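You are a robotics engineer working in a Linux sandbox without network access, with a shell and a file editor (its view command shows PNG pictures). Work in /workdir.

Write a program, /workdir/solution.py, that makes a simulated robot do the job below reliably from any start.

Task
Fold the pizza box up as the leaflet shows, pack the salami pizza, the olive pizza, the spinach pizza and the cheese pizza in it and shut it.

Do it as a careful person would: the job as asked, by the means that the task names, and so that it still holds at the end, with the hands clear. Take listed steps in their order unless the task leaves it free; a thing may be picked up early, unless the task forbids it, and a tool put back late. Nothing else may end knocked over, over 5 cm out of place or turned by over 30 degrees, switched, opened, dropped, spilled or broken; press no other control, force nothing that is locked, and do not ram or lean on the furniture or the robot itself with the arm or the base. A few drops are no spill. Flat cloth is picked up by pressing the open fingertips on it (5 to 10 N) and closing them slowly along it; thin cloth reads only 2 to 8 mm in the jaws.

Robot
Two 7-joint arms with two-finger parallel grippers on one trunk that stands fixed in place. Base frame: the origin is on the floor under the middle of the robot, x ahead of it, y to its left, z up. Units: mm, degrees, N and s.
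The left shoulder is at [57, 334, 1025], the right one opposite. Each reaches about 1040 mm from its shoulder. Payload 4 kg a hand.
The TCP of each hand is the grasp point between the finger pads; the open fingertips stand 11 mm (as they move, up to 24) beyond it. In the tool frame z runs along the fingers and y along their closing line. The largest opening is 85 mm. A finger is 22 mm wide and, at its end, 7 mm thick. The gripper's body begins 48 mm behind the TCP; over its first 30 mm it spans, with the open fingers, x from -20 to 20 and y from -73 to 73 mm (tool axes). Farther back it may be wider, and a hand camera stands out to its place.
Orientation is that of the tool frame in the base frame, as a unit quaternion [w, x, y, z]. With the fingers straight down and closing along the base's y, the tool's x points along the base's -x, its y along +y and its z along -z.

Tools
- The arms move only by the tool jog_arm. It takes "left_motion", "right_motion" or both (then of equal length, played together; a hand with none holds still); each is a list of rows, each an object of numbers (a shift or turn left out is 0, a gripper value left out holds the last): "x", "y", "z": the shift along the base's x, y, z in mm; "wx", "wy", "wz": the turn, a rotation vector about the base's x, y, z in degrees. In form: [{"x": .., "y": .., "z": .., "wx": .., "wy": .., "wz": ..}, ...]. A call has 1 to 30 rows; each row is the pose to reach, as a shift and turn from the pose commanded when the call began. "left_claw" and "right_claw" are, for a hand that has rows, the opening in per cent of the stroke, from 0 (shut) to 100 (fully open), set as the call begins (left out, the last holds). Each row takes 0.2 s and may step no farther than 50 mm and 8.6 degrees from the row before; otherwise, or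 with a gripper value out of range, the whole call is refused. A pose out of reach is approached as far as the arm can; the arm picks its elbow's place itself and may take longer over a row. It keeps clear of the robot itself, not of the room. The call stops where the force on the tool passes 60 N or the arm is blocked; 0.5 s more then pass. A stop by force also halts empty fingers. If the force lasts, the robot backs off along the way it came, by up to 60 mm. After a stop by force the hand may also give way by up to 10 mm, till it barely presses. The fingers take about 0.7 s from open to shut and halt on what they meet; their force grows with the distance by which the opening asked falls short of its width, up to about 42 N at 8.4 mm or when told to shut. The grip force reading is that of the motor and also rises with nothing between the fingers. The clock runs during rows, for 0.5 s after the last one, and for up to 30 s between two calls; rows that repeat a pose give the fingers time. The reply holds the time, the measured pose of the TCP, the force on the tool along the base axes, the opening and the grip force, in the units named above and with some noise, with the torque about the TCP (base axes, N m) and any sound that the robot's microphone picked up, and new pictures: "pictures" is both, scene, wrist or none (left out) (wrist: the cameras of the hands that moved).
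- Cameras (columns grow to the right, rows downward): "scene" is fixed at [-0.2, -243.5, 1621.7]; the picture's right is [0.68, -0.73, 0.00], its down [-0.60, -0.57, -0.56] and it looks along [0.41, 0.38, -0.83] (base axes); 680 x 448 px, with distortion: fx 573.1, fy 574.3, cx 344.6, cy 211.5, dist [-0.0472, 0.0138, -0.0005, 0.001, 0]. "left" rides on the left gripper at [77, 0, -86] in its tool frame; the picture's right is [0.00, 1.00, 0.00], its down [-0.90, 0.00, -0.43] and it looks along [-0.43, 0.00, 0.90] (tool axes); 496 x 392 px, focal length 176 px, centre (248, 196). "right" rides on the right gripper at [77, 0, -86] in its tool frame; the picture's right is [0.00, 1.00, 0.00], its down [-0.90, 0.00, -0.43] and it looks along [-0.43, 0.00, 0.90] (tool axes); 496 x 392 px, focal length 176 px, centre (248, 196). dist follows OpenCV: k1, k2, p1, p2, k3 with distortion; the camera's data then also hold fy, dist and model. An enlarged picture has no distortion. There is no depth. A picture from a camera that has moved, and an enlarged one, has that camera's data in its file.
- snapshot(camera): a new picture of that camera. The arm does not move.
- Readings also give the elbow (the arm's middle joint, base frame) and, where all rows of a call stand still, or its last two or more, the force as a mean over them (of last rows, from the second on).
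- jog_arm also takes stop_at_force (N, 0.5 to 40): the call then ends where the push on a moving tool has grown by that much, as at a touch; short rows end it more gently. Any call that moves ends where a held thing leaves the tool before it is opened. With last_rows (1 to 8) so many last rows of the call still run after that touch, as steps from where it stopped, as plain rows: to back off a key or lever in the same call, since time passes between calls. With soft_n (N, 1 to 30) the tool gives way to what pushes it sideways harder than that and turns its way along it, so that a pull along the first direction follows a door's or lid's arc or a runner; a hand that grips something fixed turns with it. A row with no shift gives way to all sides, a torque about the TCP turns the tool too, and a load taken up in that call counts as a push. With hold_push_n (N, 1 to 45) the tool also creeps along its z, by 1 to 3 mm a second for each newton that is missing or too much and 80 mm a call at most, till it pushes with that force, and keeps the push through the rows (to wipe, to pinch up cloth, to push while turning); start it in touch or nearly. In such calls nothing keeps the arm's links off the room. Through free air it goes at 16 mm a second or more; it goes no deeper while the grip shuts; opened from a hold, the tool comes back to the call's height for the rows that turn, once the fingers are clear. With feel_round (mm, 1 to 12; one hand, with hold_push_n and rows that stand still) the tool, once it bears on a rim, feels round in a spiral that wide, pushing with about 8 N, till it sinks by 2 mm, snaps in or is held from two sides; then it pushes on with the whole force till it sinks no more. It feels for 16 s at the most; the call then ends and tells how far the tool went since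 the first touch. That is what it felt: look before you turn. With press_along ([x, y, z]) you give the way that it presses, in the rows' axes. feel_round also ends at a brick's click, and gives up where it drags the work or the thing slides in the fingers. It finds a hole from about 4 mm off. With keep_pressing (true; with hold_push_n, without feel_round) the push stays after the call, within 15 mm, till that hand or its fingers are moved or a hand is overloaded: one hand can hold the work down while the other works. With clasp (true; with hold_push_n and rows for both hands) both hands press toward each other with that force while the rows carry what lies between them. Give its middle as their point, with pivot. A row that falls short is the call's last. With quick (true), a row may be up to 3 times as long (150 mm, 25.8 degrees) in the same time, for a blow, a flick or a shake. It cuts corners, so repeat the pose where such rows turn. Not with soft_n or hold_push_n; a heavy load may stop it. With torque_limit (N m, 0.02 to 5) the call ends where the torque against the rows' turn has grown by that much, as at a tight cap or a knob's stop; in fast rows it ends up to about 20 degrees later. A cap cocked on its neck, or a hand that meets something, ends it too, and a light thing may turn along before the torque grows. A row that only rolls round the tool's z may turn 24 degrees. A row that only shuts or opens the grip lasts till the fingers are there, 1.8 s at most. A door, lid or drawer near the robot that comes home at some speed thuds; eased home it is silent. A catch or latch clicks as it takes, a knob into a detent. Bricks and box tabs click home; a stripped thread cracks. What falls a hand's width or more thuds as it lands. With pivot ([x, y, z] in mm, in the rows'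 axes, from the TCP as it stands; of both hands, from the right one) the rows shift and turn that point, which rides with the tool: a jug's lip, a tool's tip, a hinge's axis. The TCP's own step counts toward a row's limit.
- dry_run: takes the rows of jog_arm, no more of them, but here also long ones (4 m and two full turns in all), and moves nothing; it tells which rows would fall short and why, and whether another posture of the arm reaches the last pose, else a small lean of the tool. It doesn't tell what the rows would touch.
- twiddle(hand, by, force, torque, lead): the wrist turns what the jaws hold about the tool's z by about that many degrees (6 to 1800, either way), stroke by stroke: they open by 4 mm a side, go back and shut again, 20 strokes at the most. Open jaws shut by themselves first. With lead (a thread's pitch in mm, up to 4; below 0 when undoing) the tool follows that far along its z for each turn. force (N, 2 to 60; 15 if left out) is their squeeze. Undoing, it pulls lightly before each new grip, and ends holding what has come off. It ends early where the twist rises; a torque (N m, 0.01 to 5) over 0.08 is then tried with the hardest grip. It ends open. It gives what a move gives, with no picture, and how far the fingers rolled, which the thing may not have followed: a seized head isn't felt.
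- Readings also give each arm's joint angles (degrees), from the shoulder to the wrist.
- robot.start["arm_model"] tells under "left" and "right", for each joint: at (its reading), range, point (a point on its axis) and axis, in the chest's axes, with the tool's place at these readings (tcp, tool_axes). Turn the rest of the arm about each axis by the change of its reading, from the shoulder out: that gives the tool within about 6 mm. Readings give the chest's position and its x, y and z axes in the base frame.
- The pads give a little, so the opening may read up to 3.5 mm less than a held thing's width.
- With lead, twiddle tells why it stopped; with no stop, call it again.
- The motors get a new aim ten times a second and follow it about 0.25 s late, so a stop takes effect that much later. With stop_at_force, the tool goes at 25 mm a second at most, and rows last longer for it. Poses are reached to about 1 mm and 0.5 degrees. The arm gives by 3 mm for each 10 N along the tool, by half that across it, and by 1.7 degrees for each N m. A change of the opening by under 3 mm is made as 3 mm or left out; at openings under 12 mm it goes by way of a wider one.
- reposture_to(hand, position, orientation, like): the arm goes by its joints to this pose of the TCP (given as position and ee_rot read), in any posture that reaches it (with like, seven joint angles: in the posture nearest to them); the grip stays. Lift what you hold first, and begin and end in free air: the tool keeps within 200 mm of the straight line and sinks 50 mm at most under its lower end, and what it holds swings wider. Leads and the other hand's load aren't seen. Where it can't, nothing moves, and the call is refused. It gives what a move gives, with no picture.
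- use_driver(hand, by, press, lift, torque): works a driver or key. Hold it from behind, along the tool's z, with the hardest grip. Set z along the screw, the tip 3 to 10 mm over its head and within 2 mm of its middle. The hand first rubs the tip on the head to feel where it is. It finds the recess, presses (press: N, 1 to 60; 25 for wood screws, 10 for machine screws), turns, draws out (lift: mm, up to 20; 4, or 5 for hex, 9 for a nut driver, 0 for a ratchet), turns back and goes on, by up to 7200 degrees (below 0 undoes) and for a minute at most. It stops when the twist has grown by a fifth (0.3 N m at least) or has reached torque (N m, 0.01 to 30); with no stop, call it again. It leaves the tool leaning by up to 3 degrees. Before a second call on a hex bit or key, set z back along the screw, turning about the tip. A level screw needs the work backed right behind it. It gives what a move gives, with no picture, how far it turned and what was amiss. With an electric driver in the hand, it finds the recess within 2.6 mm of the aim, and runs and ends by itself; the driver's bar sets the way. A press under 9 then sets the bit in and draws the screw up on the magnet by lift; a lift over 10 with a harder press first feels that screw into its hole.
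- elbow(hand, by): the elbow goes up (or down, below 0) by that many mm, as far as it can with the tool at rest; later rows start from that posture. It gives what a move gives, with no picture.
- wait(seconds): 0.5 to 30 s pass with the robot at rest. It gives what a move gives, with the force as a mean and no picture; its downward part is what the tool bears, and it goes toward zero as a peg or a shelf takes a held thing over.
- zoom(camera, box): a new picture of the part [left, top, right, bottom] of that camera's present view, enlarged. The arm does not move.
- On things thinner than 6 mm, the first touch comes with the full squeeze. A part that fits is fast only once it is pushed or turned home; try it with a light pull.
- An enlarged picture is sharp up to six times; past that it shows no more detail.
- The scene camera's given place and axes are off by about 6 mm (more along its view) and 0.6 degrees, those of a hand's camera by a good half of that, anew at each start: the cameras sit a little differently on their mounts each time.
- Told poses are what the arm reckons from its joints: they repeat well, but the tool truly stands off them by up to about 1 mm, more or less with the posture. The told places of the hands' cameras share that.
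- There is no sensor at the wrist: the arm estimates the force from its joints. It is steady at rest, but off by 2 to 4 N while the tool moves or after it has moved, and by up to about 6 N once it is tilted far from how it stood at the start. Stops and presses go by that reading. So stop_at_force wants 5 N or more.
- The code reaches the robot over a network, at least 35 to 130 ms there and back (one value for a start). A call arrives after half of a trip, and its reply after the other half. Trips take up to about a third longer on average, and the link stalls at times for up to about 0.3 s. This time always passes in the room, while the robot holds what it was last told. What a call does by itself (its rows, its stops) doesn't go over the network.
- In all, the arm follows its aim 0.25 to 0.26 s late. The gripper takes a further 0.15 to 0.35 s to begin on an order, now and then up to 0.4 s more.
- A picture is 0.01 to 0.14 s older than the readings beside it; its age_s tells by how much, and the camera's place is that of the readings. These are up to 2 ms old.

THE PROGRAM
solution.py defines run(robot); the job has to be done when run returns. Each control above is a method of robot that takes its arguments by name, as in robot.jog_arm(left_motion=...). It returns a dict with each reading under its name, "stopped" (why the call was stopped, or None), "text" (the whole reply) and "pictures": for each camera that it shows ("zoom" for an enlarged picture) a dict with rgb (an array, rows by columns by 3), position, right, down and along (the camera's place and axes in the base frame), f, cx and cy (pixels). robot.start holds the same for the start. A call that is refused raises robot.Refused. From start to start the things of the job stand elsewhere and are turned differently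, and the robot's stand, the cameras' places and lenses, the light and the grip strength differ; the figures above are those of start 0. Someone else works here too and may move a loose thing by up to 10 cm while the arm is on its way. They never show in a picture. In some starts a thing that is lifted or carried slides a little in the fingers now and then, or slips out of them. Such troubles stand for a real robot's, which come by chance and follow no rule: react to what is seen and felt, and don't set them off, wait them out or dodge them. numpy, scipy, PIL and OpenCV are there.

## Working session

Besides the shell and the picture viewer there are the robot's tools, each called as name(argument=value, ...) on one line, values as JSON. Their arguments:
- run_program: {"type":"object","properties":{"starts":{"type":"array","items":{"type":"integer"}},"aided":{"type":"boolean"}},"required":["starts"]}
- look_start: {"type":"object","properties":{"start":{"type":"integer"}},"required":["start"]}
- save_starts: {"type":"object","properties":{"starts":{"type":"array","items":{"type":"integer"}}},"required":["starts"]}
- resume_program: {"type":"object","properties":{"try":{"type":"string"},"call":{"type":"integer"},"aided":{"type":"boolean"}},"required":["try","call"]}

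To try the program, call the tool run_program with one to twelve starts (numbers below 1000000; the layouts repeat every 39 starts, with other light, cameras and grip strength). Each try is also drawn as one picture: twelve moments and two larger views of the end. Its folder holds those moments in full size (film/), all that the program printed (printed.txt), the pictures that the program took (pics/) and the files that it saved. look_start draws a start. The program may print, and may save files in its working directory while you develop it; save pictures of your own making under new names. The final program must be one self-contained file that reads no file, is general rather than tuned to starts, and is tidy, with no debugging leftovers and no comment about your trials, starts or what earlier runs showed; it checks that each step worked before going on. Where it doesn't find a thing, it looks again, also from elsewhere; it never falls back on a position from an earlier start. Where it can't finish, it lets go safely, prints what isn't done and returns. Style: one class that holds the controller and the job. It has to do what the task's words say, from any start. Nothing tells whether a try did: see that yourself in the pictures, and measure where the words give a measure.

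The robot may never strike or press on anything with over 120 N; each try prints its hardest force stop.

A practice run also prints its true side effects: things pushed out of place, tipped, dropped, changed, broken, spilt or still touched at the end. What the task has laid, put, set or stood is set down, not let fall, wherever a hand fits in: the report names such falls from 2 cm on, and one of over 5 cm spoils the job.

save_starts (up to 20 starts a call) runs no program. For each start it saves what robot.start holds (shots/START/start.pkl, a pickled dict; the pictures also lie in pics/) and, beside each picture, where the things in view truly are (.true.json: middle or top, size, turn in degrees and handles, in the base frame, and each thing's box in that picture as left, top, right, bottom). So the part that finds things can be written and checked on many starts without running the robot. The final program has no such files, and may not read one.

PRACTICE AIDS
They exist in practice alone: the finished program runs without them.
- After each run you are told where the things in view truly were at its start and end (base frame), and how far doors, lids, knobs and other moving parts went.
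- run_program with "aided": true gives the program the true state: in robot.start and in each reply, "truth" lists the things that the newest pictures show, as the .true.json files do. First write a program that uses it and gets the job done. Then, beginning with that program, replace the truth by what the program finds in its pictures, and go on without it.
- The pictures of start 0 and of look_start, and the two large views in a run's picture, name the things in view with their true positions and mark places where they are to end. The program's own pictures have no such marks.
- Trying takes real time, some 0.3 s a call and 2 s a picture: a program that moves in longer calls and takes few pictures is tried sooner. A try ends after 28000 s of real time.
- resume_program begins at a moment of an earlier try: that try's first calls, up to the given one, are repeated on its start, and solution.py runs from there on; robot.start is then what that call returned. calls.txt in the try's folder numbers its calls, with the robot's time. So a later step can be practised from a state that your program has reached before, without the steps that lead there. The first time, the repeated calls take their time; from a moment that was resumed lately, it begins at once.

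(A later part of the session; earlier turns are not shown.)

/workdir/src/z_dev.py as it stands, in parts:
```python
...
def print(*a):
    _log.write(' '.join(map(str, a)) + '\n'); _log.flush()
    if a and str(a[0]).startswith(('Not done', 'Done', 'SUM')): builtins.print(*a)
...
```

```bash
cd /workdir; for s in 36 35 27 7; do echo == $s; grep -v "^  File\|^    " runs/037_start$s/log.txt | cut -c1-230; grep "T:" runs/037_start$s/log.txt | cut -c1-200; done; ls -la --time-style=full-iso runs/037_start*/log.txt
```

```text
== 36
#1 2s find_blank L [329.9 300.6 999.1   0.    0.1   0. ] F[-0.8  0.8 -0.6] o85.3 g0 R [ 329.4 -110.1 1000.     0.     0.1    0. ] F[-0.6  0.8 -0.8] o85.3 g0  left joints allow a turn about the tool's z of: [90.0, -350.0] | right j
#5 12s survey L [-67.7 221.3 193.  152.9   0.1  -0.1] F[-1.  -0.4 -0.3] o85.3 g0 R [ -40.6 -130.9  154.5    0.    -0.2   -0.2] F[-0.9 -0.7 -0.4] o85.3 g0  left joints allow a turn about the tool's z of: [190.0, -280.0] | right joi
#6 13s survey L [-60.4 229.1 190.1 160.1   0.2  -0. ] F[-1.1 -1.1 -0.1] o85.3 g0 R [ -29.5 -120.6  151.    -0.1   -0.1   -0.1] F[-0.1  1.5  1.6] o85.3 g0  left joints allow a turn about the tool's z of: [190.0, -270.0] | right joi
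#10 18s survey L [  0.5 239.6 135.  270.3  -0.  -30.3] F[-2.2 -1.2 -2.2] o20.4 g0 R [ -0.    9.6 134.7 -90.1  -0.1  29.7] F[-0.6 -0.3  1.4] o20.0 g0  left joints allow a turn about the tool's z of: [280.0, -140.0] | right joints a
   E#13 calib True L[ 0.9  3.6  4.  -0.2  0.  -0.1] R[ 3.5 -0.4  2.8  0.   0.2  0.2] [566.3 263.9 738.7   2.4] err [-0.7 -0.1 -1.3  0.4] 
#14 21s touch_down L [ -1.1 241.1  65.2 270.1   0.2 -30.2] F[-1.8 -0.2 -2.2] o20.4 g0 R [  0.8   9.8  65.3 -89.9  -0.   29.8] F[-1.6  1.8  0.6] o20.0 g0  left joints allow a turn about the tool's z of: [270.0, -140.0] | right join
#15 24s touch_down L [ -0.1 241.    9.7 270.1   0.1 -30.1] F[-1.3  0.1  0.2] o20.4 g0  left joints allow a turn about the tool's z of: [270.0, -150.0] | stopped in row 14 (left hand): touch
#16 28s touch_down R [  0.3  10.   10.  -89.9  -0.   29.8] F[-1.   0.   2.1] o20.0 g0  right joints allow a turn about the tool's z of: [250.0, -130.0] | stopped in row 14 (right hand): touch
#17 29s touch_down L [  0.1 240.7   9.6 270.    0.1 -30.3] F[-1.9 -0.2  3.8] o20.4 g1 R [  0.4  10.4   9.8 -89.9   0.   29.9] F[-1.7 -0.4  4.7] o20.4 g0  left joints allow a turn about the tool's z of: [270.0, -150.0] | right join
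   E#17 calib True L[ 0.4  5.   2.9 -0.3 -0.  -0.1] R[ 3.2  0.5  1.1 -0.   0.2  0.2] [566.1 264.  740.4   2.4] err [-0.9 -1.   0.4  0.4] 
place 488.0647719260961 317.0188660667912 board 32.01886606679119
#18 32s slide L [  2.4 241.1   7.8 269.9   0.3 -30.2] F[ 0.7 -0.2  3.6] o20.4 g0 R [  1.4  10.    8.1 -89.7  -0.1  30. ] F[3.  0.  4.8] o20.0 g0  left joints allow a turn about the tool's z of: [270.0, -160.0] | right joints allow
#19 34s lift_off L [  0.5 240.8 135.4 270.1   0.1 -30.3] F[-2.5 -1.  -1.5] o20.4 g0 R [  0.5   9.9 134.7 -89.9  -0.1  29.7] F[-1.1  1.5  0.8] o20.0 g0  left joints allow a turn about the tool's z of: [270.0, -150.0] | right joints
   E#22 left share 0.94 [0.2 0.1 0.  0.1] [516.2 312.9 740.4   2.6] err [-0.8 -0.1  0.4  0.6] 
   E#22 right share 1.00 [0.2 0.3 0.  0.1] [516.3 312.4 740.4   2.6] err [-0.7 -0.6  0.4  0.6] 
#23 38s script R [   9.3 -355.5  150.7    0.2   -0.1    0.1] F[-1.3  1.4  0. ] o65.7 g0  right joints allow a turn about the tool's z of: [360.0, -70.0]
#26 41s script R [  54.5 -403.8   64.9    0.     0.     0.1] F[-0.6  0.6  1.4] o65.7 g0  right joints allow a turn about the tool's z of: [360.0, -60.0]
#29 43s script R [  40.8 -319.6   64.6   -0.1  -15.1   -0.1] F[ 0.   2.2 -0.5] o65.7 g0  right joints allow a turn about the tool's z of: [350.0, -40.0]
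real time 70.97419810295105 cpu 5.557234936
      T: pizza box [517, 313, 741] y2.0 t0
== 35
#1 2s find_blank L [ 330.4  300.1 1000.1    0.     0.3    0. ] F[0.9 0.4 1.7] o85.2 g0 R [ 329.5 -110.4  999.8    0.1    0.3    0. ] F[-0.2 -0.8  2. ] o85.2 g0  left joints allow a turn about the tool's z of: [90.0, -340.0] | righ
#5 12s survey L [-59.8 229.5 189.  160.2  -0.   -0.5] F[0.6 0.8 1. ] o85.2 g0 R [ -29.7 -119.5  150.5   -0.1    0.3    0.1] F[-0.7  0.3  0.2] o85.2 g0  left joints allow a turn about the tool's z of: [180.0, -240.0] | right joints
#9 17s survey L [ -0.  240.1 135.9 270.   -0.  -30. ] F[-0.7  0.5  0. ] o19.6 g0 R [  0.4  10.  135.2 -90.2   0.1  30.2] F[ 1.2  0.7 -0.8] o20.4 g0  left joints allow a turn about the tool's z of: [270.0, -140.0] | right joints al
   E#12 calib True L[-2.   3.  -0.  -0.3 -0.2  0.2] R[ 1.   7.  -8.7 -0.3  0.3 -0.6] [372.3 262.6 740.9 -18.3] err [-0.7 -0.4  0.9 -0.3] 
#13 20s touch_down L [ -0.1 239.8  64.7 270.    0.1 -30.1] F[-1.1  1.3  0.8] o19.6 g0 R [ -0.   10.3  65.2 -90.1  -0.   30.2] F[ 0.7 -0.4  0.1] o20.4 g0  left joints allow a turn about the tool's z of: [270.0, -140.0] | right join
#14 23s touch_down L [ -0.8 240.3   7.2 270.    0.1 -29.9] F[-0.3  1.   3. ] o19.6 g0  left joints allow a turn about the tool's z of: [270.0, -150.0] | stopped in row 14 (left hand): touch
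#15 27s touch_down R [  0.3   9.9   7.1 -90.1  -0.1  30.1] F[1.9 0.2 1.5] o20.4 g0  right joints allow a turn about the tool's z of: [250.0, -220.0] | stopped in row 14 (right hand): touch
#16 28s touch_down L [ -0.8 240.2   7.  270.    0.1 -29.9] F[-1.2  0.1  8. ] o19.6 g0 R [  0.3   9.8   7.  -90.1  -0.   30.2] F[ 1.7 -1.6  4.9] o20.4 g0  left joints allow a turn about the tool's z of: [270.0, -150.0] | right join
   E#16 calib True L[-1.7  2.3  0.7 -0.2 -0.2  0.2] R[ 1.1  6.6 -7.8 -0.2  0.3 -0.6] [372.3 262.4 740.  -18.3] err [-1.7 -1.6  0.  -0.3] 
place 390.2981285066112 335.4080094654405 board 50.4080094654405
#17 32s slide L [  1.3 240.7   7.8 269.7   0.4 -30.2] F[ 3.8 -0.1  4.8] o20.1 g0 R [ -1.6  10.9   8.3 -90.2  -0.   30.4] F[ 0.8 -0.8  3.3] o20.4 g0  left joints allow a turn about the tool's z of: [270.0, -140.0] | right joints al
#18 34s lift_off L [ -1.  240.5 135.2 269.9   0.1 -29.7] F[-0.7  0.2  0.4] o19.6 g0 R [  0.1   9.7 134.6 -90.3  -0.   30.1] F[ 0.5 -2.7  0. ] o20.4 g0  left joints allow a turn about the tool's z of: [280.0, -140.0] | right joints
   E#21 left share 0.86 [0.2 0.2 0.  0.1] [383.1 328.1 740.   -8.8] err [-0.9 -0.9  0.   0.2] 
   E#21 right share 0.87 [0.2 0.3 0.  0.1] [383.2 328.9 740.   -8.8] err [-0.8 -0.1  0.   0.2] 
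#22 38s script R [   9.1 -355.4  150.     0.2    0.     0. ] F[0.4 1.6 0.3] o66.8 g0  right joints allow a turn about the tool's z of: [360.0, -90.0]
#25 41s script R [ -18.  -404.4   64.9    0.1    0.     0. ] F[0.8 0.5 0.1] o66.5 g0  right joints allow a turn about the tool's z of: [360.0, -100.0]
#28 43s script R [  -9.2 -320.2   64.5    0.1  -14.9   -0.4] F[1.4 0.1 0. ] o66.8 g0  right joints allow a turn about the tool's z of: [360.0, -90.0]
real time 74.37637209892273 cpu 5.512652846
      T: pizza box [384, 329, 741] y-9.0 t0
== 27
#1 2s find_blank L [ 329.9  300.2 1000.3    0.     0.1    0. ] F[-2.8  1.1 -1.4] o85.2 g0 R [ 329.8 -110.3 1000.3    0.2    0.1    0.1] F[ 2.  -1.5 -0.1] o85.2 g0  left joints allow a turn about the tool's z of: [0.0, -350.0] | ri
#5 12s survey L [-61.1 230.  191.  160.3   0.1  -0.1] F[-2.4 -0.1 -0.3] o85.2 g0 R [ -30.4 -119.9  149.9   -0.2    0.    -0.3] F[ 0.9 -1.3  0.9] o85.2 g0  left joints allow a turn about the tool's z of: [130.0, -220.0] | right joi
#9 17s survey L [  1.2 240.5 134.8 270.   -0.1 -30.2] F[-3.4  0.8 -0.1] o20.5 g0 R [  0.1   9.8 134.7 -90.1   0.1  29.9] F[ 0.9 -2.2 -0.9] o20.1 g0  left joints allow a turn about the tool's z of: [320.0, -200.0] | right joints al
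   E#12 calib True L[ 2.8 -0.7  4.1  0.1 -0.  -0.3] R[ 0.5 -1.8  7.2  0.2 -0.5  0. ] [327.9 167.3 738.5  -4.1] err [ 0.9 -0.7 -1.5 -0.1] 
#13 20s touch_down L [ -0.6 240.5  64.5 270.2   0.2 -29.9] F[-4.1  3.2  1.2] o20.5 g0 R [  0.3   9.6  65.  -90.1  -0.2  30.3] F[ 0.5 -0.2  0.7] o20.1 g0  left joints allow a turn about the tool's z of: [310.0, -200.0] | right join
#14 23s touch_down L [ -0.2 240.7  10.  270.1   0.1 -29.8] F[-1.9  2.7  0.6] o20.5 g0  left joints allow a turn about the tool's z of: [300.0, -190.0] | stopped in row 13 (left hand): touch
#15 26s touch_down R [  0.1   8.9  10.1 -90.1  -0.2  30.3] F[ 1.8 -2.5  1.2] o20.1 g0  right joints allow a turn about the tool's z of: [300.0, -230.0] | stopped in row 13 (right hand): touch
#16 27s touch_down L [ -0.1 240.5   9.8 270.1   0.2 -29.9] F[-2.4  2.   6.9] o20.5 g0 R [  0.3   9.1   9.9 -90.1  -0.   30.3] F[ 1.5 -3.9  5.5] o20.1 g0  left joints allow a turn about the tool's z of: [300.0, -190.0] | right join
   E#16 calib True L[ 2.7  1.2  2.8 -0.1 -0.  -0.3] R[ 0.2 -0.9  5.4  0.1 -0.5 -0. ] [327.7 167.6 740.4  -4.2] err [ 0.7 -0.4  0.4 -0.2] 
place 341.686199744333 246.5589922870247 board -38.441007712975306
#17 31s slide L [  1.  239.8   7.9 269.7   0.3 -29.9] F[-0.8  2.6  8.2] o20.5 g0 R [ -2.3  10.6   7.7 -89.9  -0.4  30.4] F[-2.6 -4.3  4.2] o20.5 g0  left joints allow a turn about the tool's z of: [290.0, -200.0] | right joints al
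#18 32s lift_off L [ -0.1 240.8 136.  270.3   0.2 -29.7] F[-4.4  2.5 -1.2] o20.5 g0 R [  0.2   8.6 135.2 -90.1  -0.1  30.2] F[ 0.7 -1.7 -1.9] o20.1 g0  left joints allow a turn about the tool's z of: [300.0, -200.0] | right joints
   E#21 left share 0.92 [0.2 0.1 0.  0.1] [333.5 238.4 740.4  -2.4] err [ 0.5  0.4  0.4 -0.4] 
   E#21 right share 0.97 [0.2 0.3 0.  0.1] [334.5 237.3 740.4  -2.2] err [ 1.5 -0.7  0.4 -0.2] 
#22 36s script R [   9.6 -355.1  150.6    0.3   -0.     0.3] F[ 0.6  0.9 -1.1] o66.3 g0  right joints allow a turn about the tool's z of: [360.0, -110.0]
#25 39s script R [ 113.6 -340.1   63.8    0.1   -0.2    0.1] F[0.9 0.  0.7] o66.3 g0  right joints allow a turn about the tool's z of: [360.0, -80.0]
#28 41s script R [  99.  -422.6   64.8    0.1  -14.8    0.1] F[ 0.5 -1.  -0.5] o66.3 g0  right joints allow a turn about the tool's z of: [360.0, -70.0]
real time 68.31298184394836 cpu 5.429559268
      T: pizza box [333, 238, 741] y-2.0 t0
      T: salami pizza [465, -113, 760] y77.0 t0
      T: salami pizza [469, -120, 760] y77.0 t0
== 7
#1 3s find_blank L [ 330.9  299.7 1000.2    0.     0.     0. ] F[ 0.1 -1.2 -0.1] o85.2 g0 R [ 331.1 -110.2 1000.2    0.     0.1    0. ] F[ 0.3 -0.5  0.2] o85.2 g0  left joints allow a turn about the tool's z of: [0.0, -350.0] | ri
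#5 14s survey L [-58.4 226.2 193.1 152.7   0.1  -0. ] F[ 0.3 -0.3  1.3] o85.2 g0 R [ -31.1 -127.1  155.1   -0.2    0.1   -0.2] F[ 0.5 -1.8  1.5] o85.2 g0  left joints allow a turn about the tool's z of: [140.0, -210.0] | right joi
#6 16s survey L [-60.3 229.3 190.5 159.7   0.1  -0. ] F[-0.5 -0.9 -0.9] o85.2 g0 R [ -31.  -120.2  149.9   -0.2    0.1   -0.1] F[ 0.6 -1.4 -0.1] o85.2 g0  left joints allow a turn about the tool's z of: [150.0, -200.0] | right joi
#10 19s survey L [-49.  231.8 179.4 180.7  -0.2  -5.8] F[ 0.7 -1.3  0.6] o19.7 g0 R [ -27.5 -106.4  148.3  -10.3    0.1    3.8] F[-0.5 -0.1 -0.2] o19.7 g0  right hand out of reach, approached as far as the arm can: row 3 (row 3: j
   E#13 calib True L[ 2.6  1.8 -0.4  0.2 -0.5  0.2] R[-2.5  1.9  1.2  0.3 -0.2 -0.1] [350.9 154.9 740.8   4. ] err [-0.1 -0.1  0.8 -0. ] 
#14 21s touch_down L [-45.4 232.1 169.4 187.3  -0.1  -7.5] F[ 0.2 -1.1  1.2] o19.7 g0 R [ -28.8 -106.4  146.2  -10.5    0.1    3.8] F[0.3 0.5 0.2] o19.7 g0  right hand out of reach, approached as far as the arm can: row 1 (row 1: 
#15 25s touch_down L [-45.5 231.9  94.1 187.2  -0.1  -7.3] F[-0.3 -0.6  1.1] o19.7 g0  left joints allow a turn about the tool's z of: [270.0, -290.0]
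Traceback (most recent call last):
RuntimeError: no card was felt under the left hand

real time 35.50391912460327 cpu 5.070646764
-rw-r--r-- 1 agent agent 3549 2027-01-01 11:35:29.544037584 +0000 runs/037_start27/log.txt
-rw-r--r-- 1 agent agent 3437 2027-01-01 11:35:35.175819332 +0000 runs/037_start35/log.txt
-rw-r--r-- 1 agent agent 3729 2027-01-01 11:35:22.862015484 +0000 runs/037_start36/log.txt
-rw-r--r-- 1 agent agent 2433 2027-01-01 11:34:54.325758423 +0000 runs/037_start7/log.txt
```

```bash
cd /workdir && grep "^#10\|^#14" runs/037_start7/log.txt | cut -c130-; python3 - <<'E'
import pickle,glob,numpy as np
for s in (7,27,35,36):
  for f in sorted(glob.glob('/workdir/runs/037_start%d/v*.pkl'%s)):
    r=pickle.load(open(f,'rb'))
    if r['hand']=='right': print(s,r['call'],*[(r['reply'][h+'_joint angles'],np.round(r['reply'][h+'_elbow'])) for h in ('left','right')])
r=pickle.load(open('/workdir/shots/7/start.pkl','rb')); print(r['right_joint angles'],r['left_joint angles'])
E
tail -12 runs/037_start27/log.txt | cut -c1-100; cat runs/037_start7/calls.txt | tail -8
```

```text
[-0.5 -0.1 -0.2] o19.7 g0  right hand out of reach, approached as far as the arm can: row 3 (row 3: joint 6, 7 at its end (1 is at the shoulder); short by 10.0 mm and 7.0 degrees) | left joints allow a turn about the tool's z of: [150.0, -190.0] |
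8] F[0.3 0.5 0.2] o19.7 g0  right hand out of reach, approached as far as the arm can: row 1 (row 1: joint 6, 7 at its end (1 is at the shoulder); short by 11.0 mm and 6.0 degrees) | left joints allow a turn about the tool's z of: [150.0, -190.0] |
7 4 ([14.8, -3.2, 8.2, 113.9, 0.5, 69.2, 173.2], array([  40.,  341., 1445.])) ([102.2, 36.5, 103.2, 104.5, -35.5, 85.9, -173.1], array([  19.,  -78., 1359.]))
7 9 ([-4.5, -5.4, 8.0, 130.3, 0.9, 54.9, 28.5], array([  21.,  332., 1444.])) ([98.6, 66.5, 102.5, 99.1, -64.5, 97.5, -171.6], array([  15.,   56., 1187.]))
7 13 ([-8.7, -1.3, 12.3, 129.5, -6.4, 53.7, 20.4], array([  51.,  334., 1445.])) ([93.0, 80.8, 119.1, 100.0, -78.6, 117.4, -175.4], array([  53.,   86., 1086.]))
27 4 ([-24.1, -2.6, -28.5, 113.0, -1.3, 69.3, 176.2], array([  37.,  327., 1445.])) ([-15.2, 18.7, -70.0, 101.6, 18.3, 72.5, 120.8], array([ 183., -373., 1425.]))
27 8 ([-38.9, -3.4, -19.7, 127.3, -1.4, 55.8, 44.1], array([  35.,  318., 1445.])) ([25.5, 36.3, -52.9, 97.1, 32.0, 63.2, 87.4], array([ 285., -231., 1367.]))
27 12 ([-43.9, 25.4, -5.9, 114.1, -21.6, 63.4, -33.9], array([ 186.,  459., 1405.])) ([29.9, 33.9, -33.9, 105.6, 10.2, 19.0, 22.2], array([ 264., -220., 1376.]))
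27 21 ([-50.2, 29.8, -1.4, 105.9, -19.9, 68.8, -30.1], array([ 190.,  494., 1390.])) ([36.2, 42.5, -32.9, 89.6, 11.7, 26.9, 24.1], array([ 291., -169., 1337.]))
27 24 ([-50.2, 29.8, -1.4, 105.9, -19.9, 68.8, -30.1], array([ 190.,  494., 1390.])) ([-6.5, 30.6, -61.9, 111.3, 32.0, 57.5, 109.8], array([ 267., -362., 1390.]))
27 27 ([-50.2, 29.8, -1.4, 105.9, -19.9, 68.8, -30.1], array([ 190.,  494., 1390.])) ([0.1, 46.9, -50.3, 100.0, 43.4, 54.6, 111.8], array([ 364., -337., 1316.]))
27 30 ([-50.2, 29.8, -1.4, 105.9, -19.9, 68.8, -30.1], array([ 190.,  494., 1390.])) ([-12.1, 52.7, -53.9, 94.0, 35.0, 68.1, 128.6], array([ 383., -408., 1284.]))
35 4 ([110.9, -37.7, 64.4, 115.3, 33.7, 84.1, 124.2], array([ 158.,  563., 1361.])) ([6.1, 10.2, -38.4, 102.1, 6.8, 70.0, 133.6], array([ 131., -329., 1440.]))
35 8 ([102.0, -24.7, 116.2, 110.1, 25.1, 61.0, 41.6], array([ 110.,  494., 1410.])) ([47.6, 42.3, -29.9, 75.6, 21.6, 67.5, 82.7], array([ 254., -127., 1338.]))
35 12 ([124.7, -45.2, 150.5, 82.9, 0.7, 79.0, -42.6], array([ 243.,  564., 1323.])) ([53.1, 40.0, -10.3, 87.7, 1.0, 23.2, 11.5], array([ 226., -118., 1348.]))
35 21 ([107.7, -43.7, 148.1, 86.3, 0.4, 76.3, -46.1], array([ 164.,  600., 1331.])) ([45.2, 52.6, -25.8, 64.7, 6.7, 39.4, 28.7], array([ 299.,  -98., 1283.]))
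35 24 ([107.6, -43.7, 148.1, 86.3, 0.4, 76.3, -46.1], array([ 164.,  600., 1331.])) ([13.0, 36.3, -46.8, 94.2, 29.2, 62.5, 112.0], array([ 301., -282., 1366.]))
35 27 ([107.6, -43.7, 148.1, 86.3, 0.4, 76.3, -46.1], array([ 164.,  600., 1331.])) ([11.2, 38.3, -42.3, 110.4, 36.0, 45.3, 106.4], array([ 314., -287., 1357.]))
35 30 ([107.6, -43.7, 148.1, 86.3, 0.4, 76.3, -46.1], array([ 164.,  600., 1331.])) ([15.7, 53.3, -46.1, 84.7, 26.5, 65.8, 115.5], array([ 384., -246., 1280.]))
36 4 ([-82.4, 13.4, -100.4, 112.3, 14.0, 70.7, 157.0], array([  59.,  422., 1436.])) ([21.9, 8.2, -19.6, 102.4, 2.9, 69.8, 137.7], array([ 116., -314., 1442.]))
36 9 ([-39.4, 28.4, -28.7, 89.9, 14.5, 65.2, 25.0], array([ 209.,  460., 1396.])) ([40.6, 59.9, -15.2, 33.3, 13.1, 87.9, 133.6], array([ 339.,  -98., 1238.]))
36 13 ([-39.0, 48.6, -8.1, 67.9, -20.0, 80.5, -53.5], array([ 301.,  533., 1304.])) ([36.3, 61.3, -13.6, 41.1, -12.8, 59.7, 56.3], array([ 360., -116., 1228.]))
36 22 ([-45.7, 47.1, -5.5, 71.4, -18.4, 82.7, -43.0], array([ 271.,  554., 1312.])) ([44.3, 57.5, -12.2, 49.9, -11.5, 50.8, 46.7], array([ 317.,  -87., 1252.]))
36 25 ([-45.7, 47.1, -5.5, 71.4, -18.4, 82.7, -43.0], array([ 271.,  554., 1312.])) ([19.5, 38.5, -24.8, 80.2, 16.7, 65.1, 133.5], array([ 307., -249., 1356.]))
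36 28 ([-45.7, 47.1, -5.5, 71.4, -18.4, 82.7, -43.0], array([ 271.,  554., 1312.])) ([13.7, 46.1, -23.0, 83.3, 20.3, 54.6, 137.9], array([ 354., -264., 1318.]))
36 31 ([-45.7, 47.1, -5.5, 71.4, -18.4, 82.7, -43.0], array([ 271.,  554., 1312.])) ([20.4, 60.3, -26.1, 54.9, 13.8, 80.4, 139.6], array([ 403., -209., 1236.]))
[28.8, 25.0, 52.2, 87.7, -20.1, 77.0, -154.7] [38.3, 17.3, -5.7, 88.1, 1.7, 74.7, 135.8]
place 341.686199744333 246.5589922870247 board -38.441007712975306
#17 31s slide L [  1.  239.8   7.9 269.7   0.3 -29.9] F[-0.8  2.6  8.2] o20.5 g0 R [ -2.3  10.6   7.
      T: pizza box [333, 238, 741] y-2.0 t0
#18 32s lift_off L [ -0.1 240.8 136.  270.3   0.2 -29.7] F[-4.4  2.5 -1.2] o20.5 g0 R [  0.2   8.6 1
   E#21 left share 0.92 [0.2 0.1 0.  0.1] [333.5 238.4 740.4  -2.4] err [ 0.5  0.4  0.4 -0.4] 
   E#21 right share 0.97 [0.2 0.3 0.  0.1] [334.5 237.3 740.4  -2.2] err [ 1.5 -0.7  0.4 -0.2] 
#22 36s script R [   9.6 -355.1  150.6    0.3   -0.     0.3] F[ 0.6  0.9 -1.1] o66.3 g0  right joint
#25 39s script R [ 113.6 -340.1   63.8    0.1   -0.2    0.1] F[0.9 0.  0.7] o66.3 g0  right joints a
      T: salami pizza [465, -113, 760] y77.0 t0
      T: salami pizza [469, -120, 760] y77.0 t0
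#28 41s script R [  99.  -422.6   64.8    0.1  -14.8    0.1] F[ 0.5 -1.  -0.5] o66.3 g0  right joint
real time 68.31298184394836 cpu 5.429559268
8 16.8 s snapshot
9 16.9 s snapshot
10 18.8 s jog_arm
11 19.8 s wait
12 19.9 s snapshot
13 20.0 s snapshot
14 21.1 s jog_arm
15 24.7 s jog_arm
```

```bash
cd /workdir
python3 - <<'E'
import pickle,glob,numpy as np,cv2
for s in range(39):
    r=pickle.load(open('/workdir/shots/%d/start.pkl'%s,'rb')); a,b=np.round(r['left_joint angles']).astype(int),np.round(r['right_joint angles']).astype(int)
    if a[2]>0 or b[2]>0 or a[6]<0 or b[6]<0 or a[1]<0 or b[1]<0: print(s,a,b)
ims=[]
for s in (27,35,36):
    fs=sorted(glob.glob('/workdir/runs/037_start%d/v*.pkl'%s))[-3:]
    ims.append(np.hstack([cv2.imdecode(pickle.load(open(f,'rb'))['picture']['rgb'],1)[:,:,::-1] for f in fs]))
cv2.imwrite('tmp/a.png',np.vstack(ims))
E
```

```text
6 [  10   26   38   90  -17   69 -150] [ 10  36 -29  74  17  75 141]
7 [ 38  17  -6  88   2  75 136] [  29   25   52   88  -20   77 -155]
9 [  33   26   56   81  -22   84 -158] [  -8   25   38   77  -15   82 -136]
10 [ 39  21  -8  89   3  70 133] [  26   18   55   89  -15   80 -150]
11 [  20   37   54   79  -29   79 -146] [ 16  22 -23  77   8  83 142]
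15 [  15   28   33   79  -15   77 -162] [  2  33 -37  74  20  79 142]
24 [  33   24   64   83  -21   86 -150] [ 21  23 -20  73   8  84 141]
35 [119 -41  76  96  40  94 136] [ 10  36 -31  70  18  79 141]
38 [  9  35 -31  69  17  81 142] [  36   30   61   88  -27   78 -152]
```

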